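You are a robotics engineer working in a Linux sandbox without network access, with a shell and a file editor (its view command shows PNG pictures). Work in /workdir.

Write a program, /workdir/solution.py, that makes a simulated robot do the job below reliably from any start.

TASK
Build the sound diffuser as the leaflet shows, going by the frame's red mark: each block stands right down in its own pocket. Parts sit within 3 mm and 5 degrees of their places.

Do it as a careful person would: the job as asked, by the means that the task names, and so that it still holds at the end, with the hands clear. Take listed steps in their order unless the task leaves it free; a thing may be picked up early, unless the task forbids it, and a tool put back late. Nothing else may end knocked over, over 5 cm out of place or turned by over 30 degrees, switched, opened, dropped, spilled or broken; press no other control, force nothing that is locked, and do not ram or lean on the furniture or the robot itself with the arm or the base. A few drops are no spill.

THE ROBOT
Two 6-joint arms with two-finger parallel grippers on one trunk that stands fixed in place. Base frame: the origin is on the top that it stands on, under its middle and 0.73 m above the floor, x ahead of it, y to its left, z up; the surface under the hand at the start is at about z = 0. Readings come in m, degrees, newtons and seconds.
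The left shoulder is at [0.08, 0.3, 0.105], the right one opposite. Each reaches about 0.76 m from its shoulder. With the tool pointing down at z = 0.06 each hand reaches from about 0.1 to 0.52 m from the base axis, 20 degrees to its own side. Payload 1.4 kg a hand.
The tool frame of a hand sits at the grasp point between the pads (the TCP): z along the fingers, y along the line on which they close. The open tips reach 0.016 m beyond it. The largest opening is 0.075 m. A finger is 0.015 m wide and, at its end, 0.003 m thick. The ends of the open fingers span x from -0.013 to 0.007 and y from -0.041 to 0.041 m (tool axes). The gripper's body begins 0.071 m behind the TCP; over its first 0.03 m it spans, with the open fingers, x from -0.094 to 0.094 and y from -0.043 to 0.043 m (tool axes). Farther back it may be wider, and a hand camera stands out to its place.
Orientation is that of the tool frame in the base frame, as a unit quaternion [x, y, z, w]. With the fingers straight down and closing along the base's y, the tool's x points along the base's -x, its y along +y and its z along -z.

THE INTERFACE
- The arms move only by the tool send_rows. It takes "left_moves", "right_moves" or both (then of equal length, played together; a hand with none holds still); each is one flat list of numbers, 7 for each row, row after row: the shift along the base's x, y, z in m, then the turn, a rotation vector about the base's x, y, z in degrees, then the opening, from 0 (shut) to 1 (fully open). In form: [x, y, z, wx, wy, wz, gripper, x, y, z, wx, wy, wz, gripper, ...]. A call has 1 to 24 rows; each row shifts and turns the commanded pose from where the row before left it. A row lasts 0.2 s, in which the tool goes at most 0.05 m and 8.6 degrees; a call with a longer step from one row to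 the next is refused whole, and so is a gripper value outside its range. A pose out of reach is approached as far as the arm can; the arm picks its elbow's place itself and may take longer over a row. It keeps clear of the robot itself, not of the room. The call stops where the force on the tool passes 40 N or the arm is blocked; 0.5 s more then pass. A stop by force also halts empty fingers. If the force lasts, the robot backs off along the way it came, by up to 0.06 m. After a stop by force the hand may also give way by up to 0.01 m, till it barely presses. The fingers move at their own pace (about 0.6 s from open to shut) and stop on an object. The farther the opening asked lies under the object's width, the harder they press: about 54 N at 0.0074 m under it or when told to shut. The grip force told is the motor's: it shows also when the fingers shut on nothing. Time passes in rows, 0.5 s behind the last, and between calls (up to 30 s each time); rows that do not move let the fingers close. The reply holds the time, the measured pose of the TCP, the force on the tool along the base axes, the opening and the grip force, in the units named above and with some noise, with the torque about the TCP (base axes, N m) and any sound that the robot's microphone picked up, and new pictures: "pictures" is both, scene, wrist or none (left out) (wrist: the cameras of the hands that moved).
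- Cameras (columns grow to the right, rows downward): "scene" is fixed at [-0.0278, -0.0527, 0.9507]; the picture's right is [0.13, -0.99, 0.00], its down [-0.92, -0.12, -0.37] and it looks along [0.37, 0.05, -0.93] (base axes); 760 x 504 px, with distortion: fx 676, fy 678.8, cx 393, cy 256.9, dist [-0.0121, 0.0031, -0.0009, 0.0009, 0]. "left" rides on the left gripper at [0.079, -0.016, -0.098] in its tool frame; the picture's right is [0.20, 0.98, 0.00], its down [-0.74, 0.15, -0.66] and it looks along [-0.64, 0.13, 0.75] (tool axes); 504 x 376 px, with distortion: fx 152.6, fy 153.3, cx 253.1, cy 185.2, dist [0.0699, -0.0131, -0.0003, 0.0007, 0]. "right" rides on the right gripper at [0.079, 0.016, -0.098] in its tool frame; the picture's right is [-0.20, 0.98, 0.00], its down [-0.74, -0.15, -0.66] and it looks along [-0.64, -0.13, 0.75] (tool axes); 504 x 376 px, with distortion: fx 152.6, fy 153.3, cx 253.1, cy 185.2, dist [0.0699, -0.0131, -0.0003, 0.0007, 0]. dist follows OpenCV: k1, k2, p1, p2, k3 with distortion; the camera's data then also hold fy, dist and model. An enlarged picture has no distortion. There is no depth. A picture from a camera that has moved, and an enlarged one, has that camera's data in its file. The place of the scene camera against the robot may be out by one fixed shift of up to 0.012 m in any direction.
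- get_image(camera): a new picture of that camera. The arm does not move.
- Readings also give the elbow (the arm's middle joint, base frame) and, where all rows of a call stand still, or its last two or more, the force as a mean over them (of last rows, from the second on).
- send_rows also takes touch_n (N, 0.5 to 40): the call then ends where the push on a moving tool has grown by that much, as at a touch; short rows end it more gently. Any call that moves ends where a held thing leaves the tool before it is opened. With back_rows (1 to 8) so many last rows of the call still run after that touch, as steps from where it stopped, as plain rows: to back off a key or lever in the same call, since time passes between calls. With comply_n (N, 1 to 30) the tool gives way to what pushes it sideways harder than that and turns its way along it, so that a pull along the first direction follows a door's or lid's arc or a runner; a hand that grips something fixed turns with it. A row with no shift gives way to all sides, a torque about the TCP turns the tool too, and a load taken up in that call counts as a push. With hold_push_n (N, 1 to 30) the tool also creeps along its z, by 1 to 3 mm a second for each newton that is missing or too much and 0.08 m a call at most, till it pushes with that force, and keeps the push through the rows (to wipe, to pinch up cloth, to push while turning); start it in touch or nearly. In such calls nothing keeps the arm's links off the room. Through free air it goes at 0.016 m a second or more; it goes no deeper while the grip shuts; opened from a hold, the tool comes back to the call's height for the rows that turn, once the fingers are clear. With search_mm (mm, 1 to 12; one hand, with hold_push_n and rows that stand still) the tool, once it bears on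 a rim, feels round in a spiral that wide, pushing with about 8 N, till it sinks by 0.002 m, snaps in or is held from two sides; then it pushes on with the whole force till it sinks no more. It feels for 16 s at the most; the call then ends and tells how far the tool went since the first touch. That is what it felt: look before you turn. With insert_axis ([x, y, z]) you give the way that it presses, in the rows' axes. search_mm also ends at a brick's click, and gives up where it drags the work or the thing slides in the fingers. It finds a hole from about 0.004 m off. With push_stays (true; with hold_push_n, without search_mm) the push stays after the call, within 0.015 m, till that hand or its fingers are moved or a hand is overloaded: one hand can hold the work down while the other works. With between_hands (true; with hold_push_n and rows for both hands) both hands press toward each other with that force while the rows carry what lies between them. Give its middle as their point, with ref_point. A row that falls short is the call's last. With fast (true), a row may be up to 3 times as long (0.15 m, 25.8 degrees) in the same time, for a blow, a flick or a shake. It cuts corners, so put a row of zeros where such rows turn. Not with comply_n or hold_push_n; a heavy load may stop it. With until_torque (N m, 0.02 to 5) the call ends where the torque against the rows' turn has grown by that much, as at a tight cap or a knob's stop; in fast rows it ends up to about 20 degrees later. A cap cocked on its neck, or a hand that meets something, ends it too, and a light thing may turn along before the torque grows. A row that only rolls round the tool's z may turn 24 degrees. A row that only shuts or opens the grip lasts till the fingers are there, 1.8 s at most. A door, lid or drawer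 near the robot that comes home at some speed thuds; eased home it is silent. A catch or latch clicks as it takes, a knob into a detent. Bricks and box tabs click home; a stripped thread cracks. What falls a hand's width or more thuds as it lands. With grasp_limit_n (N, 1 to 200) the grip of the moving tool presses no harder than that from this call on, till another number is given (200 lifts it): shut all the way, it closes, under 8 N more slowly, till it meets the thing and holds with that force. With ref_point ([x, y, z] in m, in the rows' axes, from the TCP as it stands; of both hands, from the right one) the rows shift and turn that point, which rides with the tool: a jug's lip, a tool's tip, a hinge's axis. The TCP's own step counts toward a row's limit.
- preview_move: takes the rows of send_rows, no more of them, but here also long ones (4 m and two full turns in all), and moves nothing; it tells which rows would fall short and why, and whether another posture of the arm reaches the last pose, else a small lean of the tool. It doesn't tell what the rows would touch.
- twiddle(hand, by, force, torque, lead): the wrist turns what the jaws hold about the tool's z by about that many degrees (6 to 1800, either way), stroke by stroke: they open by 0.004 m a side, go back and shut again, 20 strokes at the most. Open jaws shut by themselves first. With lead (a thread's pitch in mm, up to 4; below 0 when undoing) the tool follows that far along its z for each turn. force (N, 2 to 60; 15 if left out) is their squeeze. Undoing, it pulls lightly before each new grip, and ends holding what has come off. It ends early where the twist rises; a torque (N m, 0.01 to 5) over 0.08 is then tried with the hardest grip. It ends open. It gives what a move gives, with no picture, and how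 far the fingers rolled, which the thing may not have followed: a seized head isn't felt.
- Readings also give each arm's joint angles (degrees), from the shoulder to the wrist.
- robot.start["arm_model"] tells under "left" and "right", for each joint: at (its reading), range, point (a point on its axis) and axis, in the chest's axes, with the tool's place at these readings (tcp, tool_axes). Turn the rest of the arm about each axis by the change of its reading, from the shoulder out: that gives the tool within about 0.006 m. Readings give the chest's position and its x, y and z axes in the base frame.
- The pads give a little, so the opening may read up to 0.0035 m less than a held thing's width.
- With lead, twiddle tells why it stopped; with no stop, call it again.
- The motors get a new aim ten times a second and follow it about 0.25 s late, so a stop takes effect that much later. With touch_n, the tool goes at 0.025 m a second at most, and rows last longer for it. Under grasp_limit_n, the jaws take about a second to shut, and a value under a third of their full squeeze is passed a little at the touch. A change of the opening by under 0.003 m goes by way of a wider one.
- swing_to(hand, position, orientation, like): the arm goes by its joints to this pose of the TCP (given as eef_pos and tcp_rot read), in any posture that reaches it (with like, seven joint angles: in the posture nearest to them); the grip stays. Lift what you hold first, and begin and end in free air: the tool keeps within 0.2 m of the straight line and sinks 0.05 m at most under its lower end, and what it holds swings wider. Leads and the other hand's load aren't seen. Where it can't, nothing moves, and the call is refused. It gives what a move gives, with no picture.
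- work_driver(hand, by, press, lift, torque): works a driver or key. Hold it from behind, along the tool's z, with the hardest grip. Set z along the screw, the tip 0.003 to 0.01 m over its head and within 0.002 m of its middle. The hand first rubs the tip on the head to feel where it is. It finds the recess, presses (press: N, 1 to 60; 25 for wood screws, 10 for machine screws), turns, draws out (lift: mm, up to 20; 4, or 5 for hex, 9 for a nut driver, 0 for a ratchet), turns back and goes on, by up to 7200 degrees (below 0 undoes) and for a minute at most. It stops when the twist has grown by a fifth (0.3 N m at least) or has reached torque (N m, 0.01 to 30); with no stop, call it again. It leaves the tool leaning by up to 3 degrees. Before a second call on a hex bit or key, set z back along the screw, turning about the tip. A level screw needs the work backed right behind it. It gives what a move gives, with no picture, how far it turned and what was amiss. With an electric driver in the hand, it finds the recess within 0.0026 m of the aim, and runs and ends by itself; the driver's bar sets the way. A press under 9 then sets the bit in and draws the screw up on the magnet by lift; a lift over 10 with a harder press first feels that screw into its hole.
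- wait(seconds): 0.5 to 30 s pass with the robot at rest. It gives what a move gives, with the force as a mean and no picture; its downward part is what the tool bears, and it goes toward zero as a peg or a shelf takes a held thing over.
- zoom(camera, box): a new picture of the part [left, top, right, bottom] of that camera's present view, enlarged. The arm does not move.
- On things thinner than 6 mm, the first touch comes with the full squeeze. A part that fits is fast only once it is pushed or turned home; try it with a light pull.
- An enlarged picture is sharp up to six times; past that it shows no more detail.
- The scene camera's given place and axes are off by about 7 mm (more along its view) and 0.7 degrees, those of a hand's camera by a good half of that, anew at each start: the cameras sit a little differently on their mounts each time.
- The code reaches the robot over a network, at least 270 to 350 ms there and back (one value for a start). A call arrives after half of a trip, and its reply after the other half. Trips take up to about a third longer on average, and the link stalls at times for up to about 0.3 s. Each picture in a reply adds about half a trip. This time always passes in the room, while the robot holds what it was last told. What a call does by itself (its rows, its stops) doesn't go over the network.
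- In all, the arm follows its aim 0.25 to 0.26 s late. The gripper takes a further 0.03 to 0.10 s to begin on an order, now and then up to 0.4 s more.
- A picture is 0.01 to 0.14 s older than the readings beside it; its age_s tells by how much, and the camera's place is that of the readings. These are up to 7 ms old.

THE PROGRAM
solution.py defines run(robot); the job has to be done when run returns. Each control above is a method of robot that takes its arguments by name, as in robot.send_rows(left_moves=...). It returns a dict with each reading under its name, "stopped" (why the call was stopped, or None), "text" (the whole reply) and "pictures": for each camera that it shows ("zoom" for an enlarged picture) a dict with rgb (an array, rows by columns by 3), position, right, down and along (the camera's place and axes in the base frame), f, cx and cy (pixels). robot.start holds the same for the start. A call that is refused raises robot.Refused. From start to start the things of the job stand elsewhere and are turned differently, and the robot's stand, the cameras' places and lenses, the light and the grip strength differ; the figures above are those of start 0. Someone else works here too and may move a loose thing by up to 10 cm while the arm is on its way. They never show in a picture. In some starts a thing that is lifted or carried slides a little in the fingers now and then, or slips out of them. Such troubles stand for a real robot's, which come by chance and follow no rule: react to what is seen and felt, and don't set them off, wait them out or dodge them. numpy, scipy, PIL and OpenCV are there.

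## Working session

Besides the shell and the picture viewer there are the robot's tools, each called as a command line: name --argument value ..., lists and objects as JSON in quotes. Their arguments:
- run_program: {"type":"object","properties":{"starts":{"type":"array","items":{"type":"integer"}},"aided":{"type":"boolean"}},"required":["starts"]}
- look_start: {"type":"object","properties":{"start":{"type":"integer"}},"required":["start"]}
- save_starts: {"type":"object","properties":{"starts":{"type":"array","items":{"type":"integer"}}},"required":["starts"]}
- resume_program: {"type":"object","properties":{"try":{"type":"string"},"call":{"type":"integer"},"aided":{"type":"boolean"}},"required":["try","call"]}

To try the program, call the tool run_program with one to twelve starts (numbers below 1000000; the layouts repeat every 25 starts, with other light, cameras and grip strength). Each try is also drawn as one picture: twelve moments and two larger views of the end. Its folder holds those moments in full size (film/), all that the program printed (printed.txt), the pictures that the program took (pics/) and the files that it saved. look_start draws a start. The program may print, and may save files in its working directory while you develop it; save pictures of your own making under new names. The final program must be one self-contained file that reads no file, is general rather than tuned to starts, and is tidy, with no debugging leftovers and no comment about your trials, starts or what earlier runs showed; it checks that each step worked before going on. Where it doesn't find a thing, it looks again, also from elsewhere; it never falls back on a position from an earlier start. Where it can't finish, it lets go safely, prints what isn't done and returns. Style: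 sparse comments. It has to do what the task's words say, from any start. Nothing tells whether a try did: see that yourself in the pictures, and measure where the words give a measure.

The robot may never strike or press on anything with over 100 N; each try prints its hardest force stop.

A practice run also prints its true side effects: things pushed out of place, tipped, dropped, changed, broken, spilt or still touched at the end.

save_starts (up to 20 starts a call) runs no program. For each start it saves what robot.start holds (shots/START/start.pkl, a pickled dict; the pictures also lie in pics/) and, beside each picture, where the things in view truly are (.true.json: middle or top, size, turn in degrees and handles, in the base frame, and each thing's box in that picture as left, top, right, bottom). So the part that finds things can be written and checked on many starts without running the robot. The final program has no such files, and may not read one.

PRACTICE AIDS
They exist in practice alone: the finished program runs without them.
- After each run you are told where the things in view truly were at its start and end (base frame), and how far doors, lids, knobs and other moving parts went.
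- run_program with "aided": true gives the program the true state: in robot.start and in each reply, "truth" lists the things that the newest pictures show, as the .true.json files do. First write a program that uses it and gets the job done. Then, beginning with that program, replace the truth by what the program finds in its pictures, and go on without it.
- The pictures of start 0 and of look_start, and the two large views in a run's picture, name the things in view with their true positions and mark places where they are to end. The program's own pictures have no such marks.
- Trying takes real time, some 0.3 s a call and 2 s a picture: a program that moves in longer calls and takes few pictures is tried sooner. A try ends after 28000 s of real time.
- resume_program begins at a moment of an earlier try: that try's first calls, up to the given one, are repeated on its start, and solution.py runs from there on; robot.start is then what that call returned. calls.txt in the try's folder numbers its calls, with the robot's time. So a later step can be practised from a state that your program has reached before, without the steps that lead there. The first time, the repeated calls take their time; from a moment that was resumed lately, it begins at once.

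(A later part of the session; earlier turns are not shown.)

```bash
cd /workdir && sed -n 1,520p src/job.py
```

```text
# ---------------------------------------------------------------- keeping track of things

UNSEEN_LEAFLETS = (pose(turns(Y, LEAFLET_LEAN), [0.39, 0, 0]), np.array([[0, -1, 0], [0.3, 1, 0.31]]))
UNSEEN_THINGS = (HERE, np.array([[0.12, -1, -1], [1, 1, 0.17]]))
UNSEEN_BLOCKS = (HERE, np.array([[-1, -1, -1], [1, 1, 0.11]]))
OVER_FRAME = np.array([[-OUTER, -OUTER, 0], [OUTER, OUTER, 0.16]])
# How far a thing may have shifted unnoticed: on the table, in the fingers, in its pocket.
NUDGED, SLID, UNSEATED = spread([0, 0, 4], [5, 5, 0]), spread([1, 5, 1], [3, 0.5, 3]), spread(3, [2, 2, 5])


def around(point, radius, height=0.1):
    return point * [1, 1, 0] + np.r_[radius * AXES[:2], -radius * AXES[:2], height * AXES[2:]]


class Lookout:
    """Moves the hands about and finds the frame, the leaflets and the blocks."""

    def __init__(self, robot):
        self.world = World(robot.start)
        self.arms = Arms(robot, self.world)
        self.first = [self.arms.wrap(robot.start["pictures"][h], h) for h in HANDS]
        self.world.zones = [UNSEEN_LEAFLETS, UNSEEN_THINGS]
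        self.eyes, self.spots, self.bare = [], None, None

    def planner(self, hand):
        w, block = self.world, self.world.load(hand)
        return Planner(w, hand, max(self.arms.grip[hand], self.arms.gap(hand)), block and (block.kind, w.local(block)))

    def travel(self, planner, q, above=0.0):
        """Goes to the angles q, or to that far above them."""
        hand = planner.hand
        for _ in range(3):
            legs = planner.route(self.arms.q(hand), q, above)
            if legs is None:
                raise Trouble("no clear way")
            if self.arms.follow(hand, legs, 0.03 if self.world.load(hand) else 0.04):
                return
        raise Trouble("the arm falls short")

    def rise(self, hand, height):
        self.arms.follow(hand, [self.planner(hand).column(self.arms.q(hand), height)[0]], 0.015)

    def aloft(self, hand):
        """A planner that also keeps clear of blocks whose places are not known."""
        w, planner = self.world, self.planner(hand)
        planner.doubtful = [UNSEEN_BLOCKS] + [(w.pose(w.frame), OVER_FRAME)] * w.frame.known
        return planner

    def park(self, hand):
        if not self.world.parked(hand):
            self.travel(self.aloft(hand), PARK[hand])

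    def use(self, hand):
        self.park(OTHER[hand])

    def view(self, hand, target, radius=0.17):
        """A picture of a patch of the table, from a place not used lately."""
        self.use(hand)
        planner = self.aloft(hand)
        for q, _ in zip(planner.viewpoints(target * [1, 1, 0], radius, self.eyes[-8:]), range(6)):
            try:
                self.travel(planner, q)
            except Trouble:
                continue
            pic = self.arms.look(hand, around(target, radius + 0.03))
            self.eyes.append(pic.T[:3, 3])
            return pic
        raise Trouble("no place to look from")

    def viewer(self, point):
        w = self.world
        hands = list(filter(w.load, HANDS)) or list(filter(w.calibrated, HANDS)) or HANDS
        return min(hands, key=lambda h: np.linalg.norm(w.foot(h) - point) + 0.08 * w.parked(h))

    def sight_frame(self, pic):
        w = self.world
        seen = w.sight(pic, w.frame, [NUDGED], SEEN if w.calibrated(pic.camera) else 0.65)
        w.sightings[pic.camera] += bool(seen)
        return seen

    def find_frame(self, *hints):
        """Returns the picture in which it is found."""
        w = self.world
        hints = [*hints, *(T[:3, 3] for T in frame_guesses(self.arms.scene())[:2])]
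        for hint in hints + [np.array([0.3, y, 0]) for y in (0, -0.3, 0.3, -0.15, 0.15, 0)]:
            pic = self.view(self.viewer(hint), hint)
            for T in frame_guesses(pic, 0.08):
                before = w.x.copy(), w.P.copy(), w.frame.T
                w.set(w.frame, T, spread([0.1, 0.1, 8], [30, 30, 0.3]))
                if w.sight(pic, w.frame, least=0.68):
                    w.sightings[pic.camera] += 1
                    return pic
                w.x, w.P, w.frame.T = before
        raise Trouble("the frame is not found")

    def raise_hands(self):
        w, arms = self.world, self.arms
        for hand, pic in zip(HANDS, self.first):
            w.sight(pic, w.fingers[hand], least=0.5)
            planner = self.planner(hand)
            up = planner.climb(arms.q(hand), 0.08)
            arms.follow(hand, [up, planner.line(up[-1], PARK[hand])])

    def sight_leaflets(self, pictures):
        w = self.world
        pictures = pictures + [pic for pic in self.first if w.calibrated(pic.camera)]
        self.realign(pictures)
        w.leaflets = [T for score, T in find_leaflets(pictures, w.pose(w.frame)[:3, 3]) if score > 0.2]

    def survey(self):
        w = self.world
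        pictures = [self.find_frame()]
        middle = w.pose(w.frame)[:3, 3]
        hands = [h for h in HANDS if abs(w.foot(h)[1] - middle[1]) < 0.55]
        patches = [np.array([x, middle[1] + y, 0]) for x, y in
                   ((0.18, 0.22), (0.42, 0.22), (0.45, 0), (0.42, -0.22), (0.18, -0.22), (0.12, 0))]
        for hand in sorted(hands, key=w.parked):
            for _ in range(5):
                if not w.calibrated(hand):
                    pictures.append(self.view(hand, middle))
                    self.sight_frame(pictures[-1])
            for patch in patches:
                if hand == min(hands, key=lambda h: np.linalg.norm(w.foot(h) - patch)):
                    pictures.append(self.view(hand, patch))
                    self.sight_frame(pictures[-1])
        self.sight_leaflets(pictures)
        for T in w.leaflets:
            corner = min(apply(T, LEAFLET * [0, 1, 0]), key=lambda p: np.linalg.norm(p - middle))
            pictures.append(self.view(self.viewer(corner), corner, 0.12))
            self.sight_frame(pictures[-1])
        self.sight_leaflets(pictures)
        w.zones = [(HERE, np.array([[0.12, middle[1] + 0.43, -1], [1, 2, 0.19]])),
                   (HERE, np.array([[0.12, -2, -1], [1, middle[1] - 0.45, 0.19]]))]
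        self.spots = grid([0.03, middle[1] - 0.38, 0], [0.6, middle[1] + 0.39, 1e-3], 0.02)
        self.search(pictures)
        self.realign(pictures)
        solids, self.bare = w.solids(), 0
        for pic in pictures:
            like, in_view = pic.colour_at(self.spots, TABLE)
            self.bare += (like - 0.25) * (in_view & pic.unhidden(self.spots, solids))

    def realign(self, pictures):
        for hand in HANDS:
            self.world.new_posture(hand)
        for pic in pictures:
            pic.T = self.world.camera(pic)

    def find_blocks(self, pictures, near, looks):
        """Fits the missing blocks: standing ones first, then, near a point, fallen ones.
        Returns the places of faint fits that have not yet had that many looks."""
        w, found, faint = self.world, [], []
        self.realign(pictures)
        F, flat = w.pose(w.frame), spread([0.1, 0.1, 3], [5, 5, 0.3])
        for kind in (TEAL, ORANGE, BROWN, CREAM):
            missing = [b for b in w.blocks if b.kind == kind and not b.known]
            if not missing:
                continue
            solids = w.solids()
            fits = [(*fit, flat) for fit in table_fits(pictures, kind, False, F[1, 3], solids)]
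            if near is not None:
                fits += [(*fit, flat / 3) for fit in pocket_fits(pictures, kind, F, solids)]
                if sum(score > 0.75 and w.rests(kind, T) for score, T, _ in fits) < len(missing):
                    fits += [(*fit, flat) for fit in table_fits(pictures, kind, True, F[1, 3], solids)]
                    fits += [(score - 0.06, T, spread(3, 4)) for score, T in loose_fits(pictures, kind, near, solids)]
            for score, T, sigma in sorted(fits, key=lambda fit: -fit[0]):
                if missing and score > 0.52 and w.rests(kind, T):
                    block = missing.pop()
                    if score < 0.68 and sum(pic.judge(kind, T, solids)[1] > 0.5 for pic in pictures) < looks:
                        faint.append(T[:3, 3])
                    else:
                        found.append(block)
                        w.set(block, T, sigma)
        for pic in pictures if found else []:
            w.new_posture(pic.camera)
            for block in found:
                w.sight(pic, block, [NUDGED], 0.6)
        for block in found:
            w.count_in(block)
        self.realign(pictures)
        return faint

    def search(self, pictures, near=None, views=8):
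        """Looks at what has been seen least, or near a point, till all blocks are found."""
        w, spots = self.world, self.spots + [0, 0, 0.02]
        close = np.linalg.norm(spots[:, None] - spots, axis=2) < 0.09
        for k in range(views + 1):
            faint = self.find_blocks(pictures, near, 4 * (k < views)) if len(pictures) > 1 else []
            if k == views or all(b.known for b in w.blocks):
                return
            solids = w.solids()
            chance = np.all([box_distance(spots, T, boxes[0]) > 0 for boxes, T in solids], 0) + 0.05
            for pic in pictures:
                chance = chance * (1 - 0.6 * pic.colour_at(spots, TABLE)[1] * pic.unhidden(spots, solids))
            if near is not None:
                chance = (chance + 0.02) * (0.03 + np.exp(-(np.linalg.norm(spots - near * [1, 1, 0], axis=1) / 0.1) ** 2))
            spot = faint[0] if faint else spots[(close @ chance).argmax()]
            pictures.append(self.view(self.viewer(spot), spot, 0.13))
            self.check(pictures[-1])

    def check(self, pic, *first):
        """Sights what the picture should show and forgets the loose blocks that are not there.
        Tells whether the frame, or what stands in it, is seen in its place."""
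        w = self.world
        seen = {block: w.sight(pic, block, [UNSEATED, 3 * UNSEATED] if block.pocket else [NUDGED]) for block in first}
        seen[w.frame] = self.sight_frame(pic)
        for block in w.blocks:
            if block.known and block not in seen and block.parent not in HANDS:
                seen[block] = w.sight(pic, block, [] if block.pocket else [NUDGED])
        seated = [seen.get(block) for block in w.blocks if block.pocket]
        confirmed = seen[w.frame] or seated.count(True) > 1 + 2 * seated.count(False)
        for block in w.blocks:
            if seen.get(block) is False:
                block.misses += bool(confirmed)
                if block in first or not block.pocket or block.misses > 1:
                    w.forget(block)
            elif seen.get(block):
                block.misses = 0
                if block in first and block.pocket:
                    w.set(block, w.pose(block), spread(3, 4))
                w.count_in(block)
        return confirmed


# ---------------------------------------------------------------- the job

SQUEEZE, NEAR, PATIENCE, STEPS = 0.03, 0.22, 16, 90
# Heights of a block's foot over the pocket's floor: just above the rim, and deep enough to let go.
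HOVER, INSIDE = 0.019, 0.0075


class Job(Lookout):

    def pockets(self, kind):
        return [(pocket_pose(*pocket), 0, pocket) for pocket in self.world.vacant(kind)]

    def table_map(self, without):
        """For each spot of the table, the room round it and how well it suits as a place to put a block."""
        w, spots = self.world, self.spots
        room = np.min([box_distance(spots + [0, 0, 0.02], w.pose(t), FINE[t.kind].bounds)
                       for t in w.things() if t not in without], 0)
        room = np.min([room, KDTree(spots[self.bare < -0.1]).query(spots)[0] + 0.01,
                       *(box_distance(spots + [0, 0, 0.02], T, LEAFLET) - 0.04 for T in w.leaflets)], 0)
        reach = np.min([np.abs(np.linalg.norm(spots - w.foot(h), axis=1) - 0.3) for h in HANDS if w.calibrated(h)], 0)
        return room, 1 + 20 * np.minimum(room, 0.08) - 3 * reach - 2 * np.linalg.norm(spots - w.pose(w.frame)[:3, 3], axis=1)

    def slides(self, block, without=()):
        """Goals on bare table within a short slide of the block."""
        T, (room, merit) = self.world.pose(block), self.table_map([block, *without])
        distance = np.linalg.norm(self.spots - T[:3, 3] * [1, 1, 0], axis=1)
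        merit = (2 + merit - 10 * distance) * (room > 0.025) * (distance > 0.045) * (distance < 0.135)
        return [(inv(self.world.pose(self.world.frame)) @ pose(T[:3, :3], S[:3, 3] + [0, 0, T[Z, 3]]), 0.1 * k, None)
                for k, S in enumerate(peaks(pose(None, self.spots), merit, 0, 16, 0.025))]

    def clearings(self, block, lying=False, avoid=None, away=0):
        """Goals on bare table with room round them, where an arm works at ease."""
        w, spots = self.world, self.spots
        F, (room, merit) = w.pose(w.frame), self.table_map([block])
        merit *= room > (LENGTHS[block.kind] / 2 + 0.025 if lying else 0.042)
        if avoid is not None:
            merit *= np.linalg.norm(spots - avoid * [1, 1, 0], axis=1) > away
            merit *= np.linalg.norm(spots - w.pose(block)[:3, 3] * [1, 1, 0], axis=1) > 0.06
        goals = []
        for k, T in enumerate(peaks(pose(None, spots), merit, 0, 8, 0.05)):
            if lying:
                foot = min((w.foot(h) for h in HANDS if w.calibrated(h)), key=lambda p: np.linalg.norm(p - T[:3, 3]))
                heading = math.atan2(T[1, 3] - foot[1], T[0, 3] - foot[0])
                turned = [pose(turns(Z, heading + a) @ LYING, [0, 0, SIDE / 2]) for a in (0, math.pi)]
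            else:
                turned = [pose(turns(Z, a * RAD), [0, 0, LENGTHS[block.kind] / 2]) for a in (0, 30, 60)]
            goals += [(inv(F) @ T @ S, 0.3 * k, None) for S in turned]
        return goals

    def choose(self):
        """The next move: what has fallen on the frame first, then the leaflet's order."""
        w = self.world
        loose = [b for b in w.blocks if b.known and not b.pocket and b.failures < PATIENCE]
        strays = list(filter(self.on_frame, loose))
        for blocks in [[b] for b in strays] + [[b for b in loose if b.kind == kind] for kind in range(4) if self.due(kind)]:
            move = blocks and (self.way_home(blocks) or self.detour(blocks))
            if move:
                return move
        return None

    def on_frame(self, block):
        w = self.world
        return np.abs(apply(inv(w.pose(w.frame)), w.pose(block)[:3, 3])[:2]).max() < OUTER + 0.01

    def due(self, kind):
        return all(b.pocket for b in self.world.blocks if b.kind < kind)

    def way_home(self, blocks, without=()):
        """A move that takes one of the blocks into a pocket."""
        kind = blocks[0].kind
        return self.due(kind) and best_move(self.arms, blocks, self.pockets(kind), holds(kind), without)

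    def way_out(self, block, without=()):
        """A move that takes the block to a better place on the table."""
        kind, T = block.kind, self.world.pose(block)
        move = best_move(self.arms, [block], self.clearings(block), holds(kind) + steep_holds(kind), without)
        if not move and abs(T[2, 2]) < 0.9:
            move = best_move(self.arms, [block], self.clearings(block, True), side_holds(kind), without)
        if not move and np.abs(T[Z, :3]).max() > 0.99 and not self.on_frame(block):
            move = best_slide(self.arms, block, self.slides(block, without), without)
        return move

    def make_room(self, block, thing, way):
        """A move that takes away one of the loose blocks round the thing that bar the way."""
        w, T = self.world, self.world.pose(thing)
        near = [b for b in w.blocks if b.known and not b.pocket and b is not block and apart(w.pose(b), T)[0] < NEAR]
        near.sort(key=lambda b: apart(w.pose(b), T)[0])
        if not near or not way(near):
            return None
        for other in near[::-1]:
            fewer = [b for b in near if b is not other]
            if fewer and way(fewer):
                near = fewer
        moves = (best_move(self.arms, [b], self.clearings(b, avoid=T[:3, 3], away=away), holds(b.kind) + steep_holds(b.kind))
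                 for away in (NEAR, NEAR / 2) for b in near)
        return next(filter(None, moves), None)

    def detour(self, blocks):
        """A move on the table that makes way for a move into a pocket."""
        for block in sorted(blocks, key=lambda b: b.failures):
            move = block.failures > 1 and self.make_room(block, self.world.frame, lambda others: self.way_home([block], others))
            move = move or self.way_out(block) or self.make_room(block, block, lambda others: self.way_out(block, others))
            if move:
                block.failures += 1
                return move
        return None

    def above(self, hand, T, rise):
        """The pose of the tool that far up the climb from T."""
        q = self.world.angles(hand, T, 0)
        if q is None:
            raise Trouble("out of reach")
        return self.world.tool_at(hand, self.planner(hand).climb(q, rise)[-1])

    def approach(self, hand, stop):
        """Brings the fingers down to a block, with two looks at it on the way."""
        w, arms, block = self.world, self.arms, stop.anchor
        planned = stop.pose(w)

        def look(radius):
            known = len(w.things())
            self.check(arms.look(hand, around(planned[:3, 3], radius, 2 * planned[2, 3])), block)
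            if len(w.things()) < known or block.pocket or apart(stop.pose(w), planned)[0] > 0.012:
                raise Trouble("a block is not where it was")
            return block.score > SEEN

        self.use(hand)
        arms.grip[hand] = stop.gap
        self.travel(self.planner(hand), stop.q, APPROACH)
        seen = look(0.13)
        arms.steer(hand, self.above(hand, stop.tool(w), 0.03))
        if not look(0.06) and not seen and block.failures % 4 != 3:
            w.forget(block)
            raise Trouble("the block is not made out")
        for rise in (0.01, 0):
            if arms.steer(hand, self.above(hand, stop.tool(w), rise), touch_n=12) and (rise or stop.gap):
                self.rise(hand, 0.04)
                w.forget(block)
                raise Trouble("the fingers have met something")

    def slide(self, hand, start, end):
        """Draws a block that cannot be gripped squarely where it is over the table, by a pinch or a light press."""
        w, arms, block = self.world, self.arms, start.anchor
        arms.set_gap(hand, start.gap)
        self.approach(hand, start)
        before, planned, shift = w.tool(hand), w.pose(block), (end.pose(w) - start.pose(w))[:3, 3] * [1, 1, 0]
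        if start.gap:
            arms.set_gap(hand, SQUEEZE)
            arms.steer(hand, shifted(w.tool(hand), shift + [0, 0, 0.003]), 0.006)
            arms.set_gap(hand, OPEN_GAP)
        else:
            press = dict(hold_push_n=4, insert_axis=[0, 0, -1])
            arms.send(hand, [w.reading[hand]] * 25, **press)
            if before[Z, 3] - w.tool(hand)[Z, 3] < 0.015:
                arms.steer(hand, shifted(w.tool(hand), shift), 0.006, **press)
        for _ in range(5):
            if w.tool(hand)[Z, 3] < before[Z, 3] + 0.035:
                w.set(block, shifted(planned, (w.tool(hand) - before)[:3, 3] * [1, 1, 0]), NUDGED)
                self.rise(hand, 0.03)
        w.forget(block)

    def pick(self, hand, stop):
        w, arms, block = self.world, self.arms, stop.anchor
        self.approach(hand, stop)
        arms.set_gap(hand, SQUEEZE)
        if not 0.036 < arms.gap(hand) < 0.045:
            w.forget(block)
            raise Trouble("the grip has failed")
        held, ideal = inv(w.tool(hand)) @ stop.pose(w), inv(stop.hold)
        tip = rotvec(held[:3, :3] @ ideal[:3, :3].T) * [0, 1, 0]
        w.set(block, pose(rot(tip) @ ideal[:3, :3], held[:3, 3] * [1, 0, 1]), spread([1, 2, 1], [2, 0.7, 2]), hand)

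    def sight_load(self, hand, stop):
        """One picture of the held block and its goal."""
        w, block = self.world, self.world.load(hand)
        pic = self.arms.look(hand, np.r_[w.corners(block), around(stop.pose(w)[:3, 3], 0.08, 0)])
        if w.sight(pic, block, [SLID, 3 * SLID]) is False:
            raise Trouble("the block is not seen in the hand")
        stop.hold = inv(w.local(block))
        if not self.check(pic) and stop.pocket:
            self.find_frame(w.pose(w.frame)[:3, 3])
            raise Trouble("the frame was not where it had been")

    def foot(self, hand, stop):
        """Where the held block's lower end is from its goal."""
        w, block = self.world, self.world.load(hand)
        goal = apply(stop.pose(w), CORNERS * FINE[block.kind].bounds[1])
        return (w.corners(block) - goal)[np.argsort(goal[:, 2])[:4]].mean(0)

    def lower(self, hand, stop, height):
        """Brings the held block down to that height over its goal, in steps that also correct its place."""
        rises = np.arange(height + 0.01, self.foot(hand, stop)[Z] + 0.003, 0.025)[::-1]
        for rise in [*rises, height]:
            if self.arms.steer(hand, self.above(hand, stop.tool(self.world, height), rise - height), touch_n=12):
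                break

    def insert(self, hand, stop):
        w, arms, aim = self.world, self.arms, np.array([0, 0, HOVER])
        self.lower(hand, stop, HOVER + 0.003)
        self.sight_load(hand, stop)
        for _ in range(8):
            for _ in range(4):
                arms.steer(hand, shifted(stop.tool(w), aim), touch_n=12)
                before = self.foot(hand, stop)
                if np.abs((before - aim) / [0.0007, 0.0007, 0.003]).max() < 1:
                    break
            w.loosen(w.frame, spread([0, 0, 0.2], [0.7, 0.7, 0]))
            arms.steer(hand, shifted(stop.tool(w, -0.001), aim * [1, 1, 0]), touch_n=8)
            if INSIDE < self.foot(hand, stop)[Z] < 0.0115:
                arms.steer(hand, stop.tool(w, -0.001), touch_n=12)
            self.sight_load(hand, stop)
            after = self.foot(hand, stop)
            if after[Z] < INSIDE:
                return
            if after[Z] > HOVER + 0.006:
                break
            # It stands on the rim: the next try allows for the way the arm drifts on its way down.
            aim[:2] = np.clip((aim + before - after)[:2] / 2, -0.002, 0.002)
            arms.steer(hand, shifted(w.tool(hand), [0, 0, HOVER + 0.003 - after[Z]]))
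        raise Trouble("the block does not go in")

    def set_down(self, hand, stop):
        self.lower(hand, stop, 0.008)
        for _ in range(3):
            touched = self.arms.steer(hand, stop.tool(self.world, -0.004), touch_n=7)
            if not touched or self.foot(hand, stop)[Z] < 0.004:
                return
        raise Trouble("the block does not reach the table")

    def place(self, hand, stop):
        w, arms, block = self.world, self.arms, self.world.load(hand)
        stop.hold = planned = inv(w.local(block))
        planner, q = self.planner(hand), w.angles(hand, stop.gate(w), 0)
        if q is None:
            raise Trouble("the goal is out of reach")
        self.travel(planner, q, RUNG * max(2, np.argmax(planner.column(q)[1] > 0.01)))
        self.sight_load(hand, stop)
        shift, turn = apart(stop.hold, planned)
        if shift > 0.005 or turn > 4 * RAD:
            print(f"{NAMES[block.kind]} block: it has slid in the fingers")
            return
        (self.insert if stop.pocket else self.set_down)(hand, stop)
        arms.set_gap(hand, RELEASE_GAP)
        if stop.pocket:
            w.set(block, stop.seat, IN_POCKET, w.frame, stop.pocket)
        else:
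            w.set(block, stop.pose(w), spread([0.1, 0.1, 3], [3, 3, 0.3]))
        self.rise(hand, 0.05)
        self.check(arms.look(hand, around(stop.pose(w)[:3, 3], 0.1)), block)
        if not block.known or block.pocket != stop.pocket:
            raise Trouble("the block is not where it was put")

    def new_goal(self, hand):
        """Where the block in the hand can go as it is now held."""
        w, block = self.world, self.world.load(hand)
        grips = [(inv(w.local(block)), 0)]
        due = self.due(block.kind) and block.failures % 4 != 3 and block.failures < PATIENCE
        for goals in [self.pockets(block.kind)] * due + [self.clearings(block), self.clearings(block, True)]:
            stops = places(w, hand, goals, grips)
            for stop in sorted(stops, key=lambda stop: stop.cost + 2 * np.abs(stop.q - self.arms.q(hand)).max()):
                if way_in(self.arms, hand, block, stop):
                    return stop
        return None

    def let_go(self, hand):
        """Lowers the block onto whatever is under it."""
        w, block = self.world, self.world.load(hand)
        try:
            self.arms.steer(hand, shifted(w.tool(hand), [0, 0, -w.corners(block)[:, Z].min()]), touch_n=4)
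        finally:
            self.arms.set_gap(hand, OPEN_GAP)
            w.forget(block)
        self.rise(hand, 0.08)

    def carry_out(self, hand, start, end):
        """Makes a move, or goes on with the block that the hand holds."""
        w, arms = self.world, self.arms
        block = start.anchor if start else w.load(hand)
        try:
            if start and start.hold is not end.hold:
                return self.slide(hand, start, end)
            if start:
                self.pick(hand, start)
            self.place(hand, end)
        except Trouble as trouble:
            print(f"{NAMES[block.kind]} block: {trouble}")
            block.failures += 1
            w.mishaps[hand].append((end if w.load(hand) or not start else start).q)
            if w.load(hand) and arms.gap(hand) < 0.036:
                w.forget(block)
            if not w.load(hand):
                arms.set_gap(hand, start.gap if start else OPEN_GAP)
                self.rise(hand, min(0.06, 0.19 - w.tool(hand)[Z, 3]))

    def inspect(self):
```

```bash
cd /workdir && sed -n 518,600p src/job.py && cat src/move.py src/debug.py
```

```text
                self.rise(hand, min(0.06, 0.19 - w.tool(hand)[Z, 3]))

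    def inspect(self):
        """Looks the finished diffuser over. True if every block still stands in its pocket."""
        w = self.world
        for _ in range(3):
            middle = w.pose(w.frame)[:3, 3]
            self.check(self.view(self.viewer(middle), middle, 0.12))
        return all(b.pocket for b in w.blocks)

    def step(self):
        """Does the next thing. False when there is none left."""
        w = self.world
        hand = next(filter(w.load, HANDS), None)
        lost = [b for b in w.blocks if not b.known and b.failures < PATIENCE]
        if hand:
            end = w.load(hand).failures < PATIENCE + 3 and self.new_goal(hand)
            if end:
                self.carry_out(hand, None, end)
            else:
                self.let_go(hand)
        elif lost:
            lost[0].failures += 2
            self.search([], lost[0].T[:3, 3] if lost[0].T is not HERE else None)
        elif all(b.pocket for b in w.blocks):
            return not self.inspect()
        else:
            move = self.choose()
            if move is None:
                return False
            self.carry_out(*move)
        return True

    def attempt(self, action, *args):
        """False only where the action says that it has nothing more to do."""
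        try:
            return action(*args) is not False
        except Trouble as trouble:
            print(trouble)
            return True

    def work(self):
        w = self.world
        self.attempt(self.raise_hands)
        for _ in range(3):
            if self.bare is None:
                self.attempt(self.survey)
        for left in range(STEPS * (self.bare is not None), 0, -1):
            if left == 5:
                for block in w.blocks:
                    block.failures = PATIENCE
            if not self.attempt(self.step):
                break
        for hand in HANDS * 2:
            self.attempt(self.park, hand)
        missing = [NAMES[b.kind] for b in w.blocks if not b.pocket]
        print("Not in their pockets: " + ", ".join(missing) if missing else "All sixteen blocks stand in their pockets.")


def run(robot):
    Job(robot).work()


# ---------------------------------------------------------------- the robot

class Arms:
    """Sends moves, takes pictures and keeps the readings."""

    def __init__(self, robot, world):
        self.robot, self.world = robot, world
        self.grip = {h: OPENING for h in HANDS}
        self.reply = robot.start

    def call(self, control, **arguments):
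        try:
            return getattr(self.robot, control)(**arguments)
        except self.robot.Refused as why:
            raise Trouble(f"refused: {why}")

    def note(self, reply):
        self.reply = reply
        for h in HANDS:
            self.world.reading[h] = read_pose(reply, h)

    def gap(self, hand):
        return self.reply[hand + "_finger_gap"]

    def q(self, hand):
        return self.world.kin[hand].inverse(self.world.reading[hand])

    def rows(self, hand, poses):
        rows = []
        for last, T in zip(poses, poses[1:]):
            rows += [*(T[:3, 3] - last[:3, 3]), *(rotvec(T[:3, :3] @ last[:3, :3].T) / RAD), self.grip[hand] / OPENING]
        return {hand + "_moves": [float(v) for v in rows]}

    def send(self, hand, poses, **options):
        """Makes the steps between the motor poses, a row each. Returns why it stopped early, or None."""
        for k in range(0, len(poses) - 1, 24):
            self.note(self.call("send_rows", **self.rows(hand, poses[k:k + 25]), **options))
            why = self.reply["stopped"] or next((s for s in SHORTFALLS if s in self.reply["text"]), None)
            if why:
                return why
        return None

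    def allows(self, hand, column):
        """Whether the controller would let the hand down the column, even a little nearer to the shoulder."""
        kin = self.world.kin[hand]
        nearer = turns(Z, column[0][0]) @ [-0.003, 0, -0.002]
        poses = [*kin.forward(np.linspace(self.q(hand), column[-1], 8)), *(shifted(kin.forward(q), nearer) for q in column[::-1])]
        text = self.call("preview_move", **self.rows(hand, poses))["text"]
        short = re.search(r"fall short: rows?([\d, ]+)", text)
        # An arm that is in the way now will be parked before this one moves.
        if not short or "other arm" in text and not self.world.parked(OTHER[hand]):
            return True
        return all(int(row) < 8 for row in re.findall(r"\d+", short[1]))

    def follow(self, hand, legs, step=0.04):
        """Goes along the legs of a route, with a short rest at the end of each. False if the arm falls short."""
        poses = [self.world.reading[hand]]
        for leg in legs:
            if len(leg) > 1:
                poses += thin([poses[-1], *self.world.kin[hand].forward(np.array(leg[1:]))], step)[1:]
                poses.append(poses[-1])
        why = self.send(hand, poses)
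        if why and why not in SHORTFALLS:
            raise Trouble(why)
        return not why

    def steer(self, hand, T, step=0.015, **options):
        """One straight move toward the true tool pose T."""
        return self.send(hand, thin([self.world.reading[hand], self.world.motor_pose(hand, T)], step), **options)

    def rest(self, hand, **options):
        return self.send(hand, [self.world.reading[hand]] * 3, **options)

    def set_gap(self, hand, gap):
        self.grip[hand] = gap
        self.rest(hand)

    def scene(self):
        return Picture(self.call("get_image", camera="scene")["pictures"]["scene"], "scene", self.world.tint["scene"])

    def look(self, hand, pts):
        """An enlarged picture of the points from the hand's camera."""
        w, lens = self.world, self.robot.start["pictures"][hand]
        c = apply(inv(w.tool(hand) @ w.mounted(hand)), pts)
        size = np.array(lens["rgb"].shape[1::-1])
        px = np.clip(c[:, :2] / np.maximum(c[:, 2:], 0.02) * lens["f"] + [lens["cx"], lens["cy"]], 0, size)
        half = size * np.clip((np.ptp(px, axis=0) / size).max(), 0.2, 0.8) / 2
        middle = np.clip((px.min(0) + px.max(0)) / 2, half, size - half)
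        box = [int(v) for v in np.r_[middle - half, middle + half]]
        pic = self.call("zoom", camera=hand, box=box)["pictures"]["zoom"]
        w.reading[hand] = camera_pose(pic) @ inv(w.eye[hand])
        w.new_posture(hand)
        return self.wrap(pic, hand)

    def wrap(self, pic, hand):
        w = self.world
        picture = Picture(pic, hand, w.tint[hand], w.reading[hand], inv(w.mounted(hand)), self.gap(hand))
        picture.T = w.camera(picture)
        return picture


SHORTFALLS = ("out of reach", "robot's body")


def thin(poses, step):
    """As few rows as keep close to the poses and within a row's limits."""
    dense = poses[:1]
    for T in poses[1:]:
        shift, turn = apart(dense[-1], T)
        n = int(max(shift / step, turn / (7.5 * RAD))) + 1
        dense += [blend(dense[-1], T, (k + 1) / n) for k in range(n)]
    rows, i = dense[:1], 0
    while i < len(dense) - 1:
        j = i + 1
        while j < len(dense) - 1:
            shift, turn = apart(dense[i], dense[j + 1])
            bow = apart(blend(dense[i], dense[j + 1], 0.5), blend(dense[(i + j + 1) // 2], dense[(i + j + 2) // 2], 0.5))
            if shift > step or turn > 7.5 * RAD or bow[0] > 0.003 or bow[1] > 1 * RAD:
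                break
            j += 1
        rows.append(dense[j])
        i = j
    return rows


# ---- dev only
import pickle as _pk, time as _tm, traceback as _tb, copy as _cp
_LOG = []; _TXT = []; _run = run; _print = print
def print(*a): say('PRINT', *a)
def say(*a): _TXT.append(' '.join(str(x) for x in a))
def _r(v, k=1000, n=1): return np.round(np.asarray(v) * k, n).tolist()
def _wrap(cls, name, after=None, before=None):
    f = getattr(cls, name)
    def g(self, *a, **k):
        if before: before(self, *a, **k)
        try: r = f(self, *a, **k)
        except Trouble as e:
            if not getattr(e, 'said', 0): say('!! Trouble in', name, e); e.said = 1
            raise
        if after: after(self, r, *a, **k)
        return r
    setattr(cls, name, g)
class _Spy:
    def __init__(s, r): s.r = r; s.start = r.start; s.Refused = r.Refused; s.n = 0; s.truth = None; s.time = 0
    def __getattr__(s, name):
        def f(**k):
            r = getattr(s.r, name)(**k); s.n += 1; s.time = r.get('time', s.time)
            if r.get('truth'): s.truth = r['truth']
            d = {a: b for a, b in r.items() if a != 'pictures'}
            for c, p in (r.get('pictures') or {}).items():
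                d['pic'] = dict(p, rgb=cv2.imencode('.jpg', np.ascontiguousarray(p['rgb']), [cv2.IMWRITE_JPEG_QUALITY, 97, cv2.IMWRITE_JPEG_SAMPLING_FACTOR, cv2.IMWRITE_JPEG_SAMPLING_FACTOR_444])[1])
            _LOG.append(('call', s.n, name, k, d))
            return r
        return f
def _name(w, t): return 'frame' if t is w.frame else 'fingers' if t.kind == FINGERS else f'b{w.blocks.index(t)}'
def _snap(w): return dict(x=w.x.copy(), P=w.P.astype('f4'), things=[(t.T, 'frame' if t.parent is w.frame else t.parent, t.known, t.pocket) for t in [w.frame] + w.blocks], leaflets=list(w.leaflets), zones=list(w.zones), reading=dict(w.reading), sightings=dict(w.sightings))
_S = {}
def _b_sight(w, pic, t, *a, **k): _S['trials'] = []; _S['rel'] = inv(w.camera(pic)) @ w.pose(t)
def _a_sight(w, r, pic, t, *a, **k):
    C = w.camera(pic); T = w.pose(t); B = C @ _S['rel']
    if r is False or t.parent in HANDS or t is w.frame or (r and (t.score < .6 or apart(T, B)[0] > .0025)): say('      see', _name(w, t), r, *_S['trials'], _r(T[:3, 3] - B[:3, 3]), _r(rotvec(T[:3, :3] @ B[:3, :3].T), 1 / RAD))
_wrap(World, 'sight', _a_sight, _b_sight)
def _foot(w):
    for b in w.blocks:
        if b.known and b.parent in HANDS and w.frame.known:
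            T = inv(w.pose(w.frame)) @ w.pose(b); p = apply(T, [0, 0, -np.sign(T[2, 2]) * LENGTHS[b.kind] / 2])
            if np.abs(p[:2]).max() < .1: return f'foot {_r([wrap(p[0] - PITCH / 2, PITCH), wrap(p[1] - PITCH / 2, PITCH), p[2] - FLOOR], n=2)} tilt {_r(T[:2, 2], 1 / RAD)} yaw {wrap(yaw_of(T), math.pi / 2) / RAD:.1f}'
    return ''
def _a_send(a, r, hand, poses, **k):
    kin = a.world.kin[hand]; qa = kin.inverse(poses[-1])
    _LOG.append(('send', a.robot.n, hand, qa, a.q(hand), r))
    say(f'  #{a.robot.n} t{a.robot.time:.0f}', hand[0], len(poses), k or '', 'TOUCH' if r and 'changed by as much' in r else (r or '')[:110], 'tcp', _r(a.world.tool(hand)[:3, 3], n=0), 'miss', _r(a.world.reading[hand][:3, 3] - poses[-1][:3, 3]), 'F', a.reply[hand + '_ft_force'], 'gap', a.gap(hand), _foot(a.world))
_wrap(Arms, 'send', _a_send)
def _a_look(a, r, hand, pts):
    _LOG.append(('look', a.robot.n, hand, _snap(a.world), a.gap(hand))); say(f'  #{a.robot.n} look', hand[0], 'f', round(r.f), 'drift', _r(a.world.reading[hand][:3, 3] - read_pose(a.reply, hand)[:3, 3]))
_wrap(Arms, 'look', _a_look)
def _b_pick(j, hand, s, *a):
    _LOG.append(('pick', j.arms.robot.n, hand, _snap(j.world)))
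    say('PICK', hand, _name(j.world, s.anchor), _r(s.pose(j.world)[:3, 3], n=0), 'lean', round(math.degrees(math.atan2(s.hold[0, 2], -s.hold[2, 2]))), 'q', _r(s.q, 1 / RAD, 0), 'cost', round(s.cost, 1), f'cpu {_tm.process_time():.0f}')
_wrap(Job, 'pick', None, _b_pick)
def _a_slide(j, r, hand, s, e):
    say('SLID', s.anchor.known, _r(j.world.pose(s.anchor)[:3, 3], n=0))
_wrap(Job, 'slide', _a_slide, lambda j, hand, s, e: (_b_pick(j, hand, s), say('SLIDE to', _r(e.pose(j.world)[:3, 3], n=0))))
_wrap(Job, 'place', None, lambda j, hand, s, *a: say('PLACE', s.pocket or _r(s.pose(j.world)[:3, 3], n=0), 'q', _r(s.q, 1 / RAD, 0), 'cost', round(s.cost, 1)))
_wrap(Job, 'sight_load', lambda j, r, hand, *a: say('    =>', _foot(j.world), 'held', _r(j.world.local(j.world.load(hand))[:3, 3])))
def _a_seated(w, r, b, pocket):
    T = inv(w.pose(w.frame) @ pocket_pose(*pocket)) @ w.pose(b)
    if np.linalg.norm(T[:2, 3]) < .02: say('SEATED', _name(w, b), r, _r(T[:3, 3]), _r(T[:2, 2], 1 / RAD))
_wrap(World, 'stands_in', _a_seated)
def _a_trial(w, r, *a): _S['trials'].append(f'{r[0]:.2f}/{r[1]:.2f}')
_wrap(World, 'trial', _a_trial)
class _Late(Exception): pass
_T0 = _tm.time(); _LIMIT = 1800
def _b_step(j):
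    if _tm.time() - _T0 > _LIMIT: raise _Late()
_wrap(Job, 'step', None, _b_step)
def _b_detour(j, blocks):
    _LOG.append(('detour', j.arms.robot.n, None, _snap(j.world), j.spots, j.bare)); say('DETOUR', [(_name(j.world, b), _r(j.world.pose(b)[:3, 3], n=0)) for b in blocks])
_wrap(Job, 'detour', lambda j, r, *a: say('   detour', r and _name(j.world, r[1].anchor)), _b_detour)
_wrap(Lookout, 'search', None, lambda j, pics, near=None, *a: say('SEARCH', near))
_wrap(Lookout, 'find_frame', None, lambda j, *a: say('FIND FRAME', a))
_wrap(World, 'forget', None, lambda w, t: say('FORGET', _name(w, t), _r(w.pose(t)[:3, 3], n=0)))
_wrap(Lookout, 'find_blocks', lambda j, r, *a, **k: say('FOUND', sum(b.known for b in j.world.blocks), 'faint', _r(r, n=0), 'leaflets', [_r(T[:2, 3], n=0) for T in j.world.leaflets]))
_wrap(Lookout, 'travel')
_init = Lookout.__init__
def _i(s, r): _init(s, r); _S['job'] = s
Lookout.__init__ = _i
def run(robot):
    spy = _Spy(robot); t = _tm.time()
    try: _run(spy)
    except Exception: say(_tb.format_exc()); _print(_tb.format_exc()[-200:])
    w = _S['job'].world
    _LOG.append(('end', spy.n, None, _snap(w)))
    _print('seated', sum(bool(b.pocket) for b in w.blocks), 'calls', spy.n, 'sim', spy.time, 'real', round(_tm.time() - t), 'cpu', round(_tm.process_time()), 'troubles', [l[6:60] for l in _TXT if l.startswith('PRINT') and 'sixteen' not in l][:5])
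    open('log.txt', 'w').write('\n'.join(_TXT) + '\n')
    _pk.dump((robot.start, _LOG), open('log.pkl', 'wb'))
```

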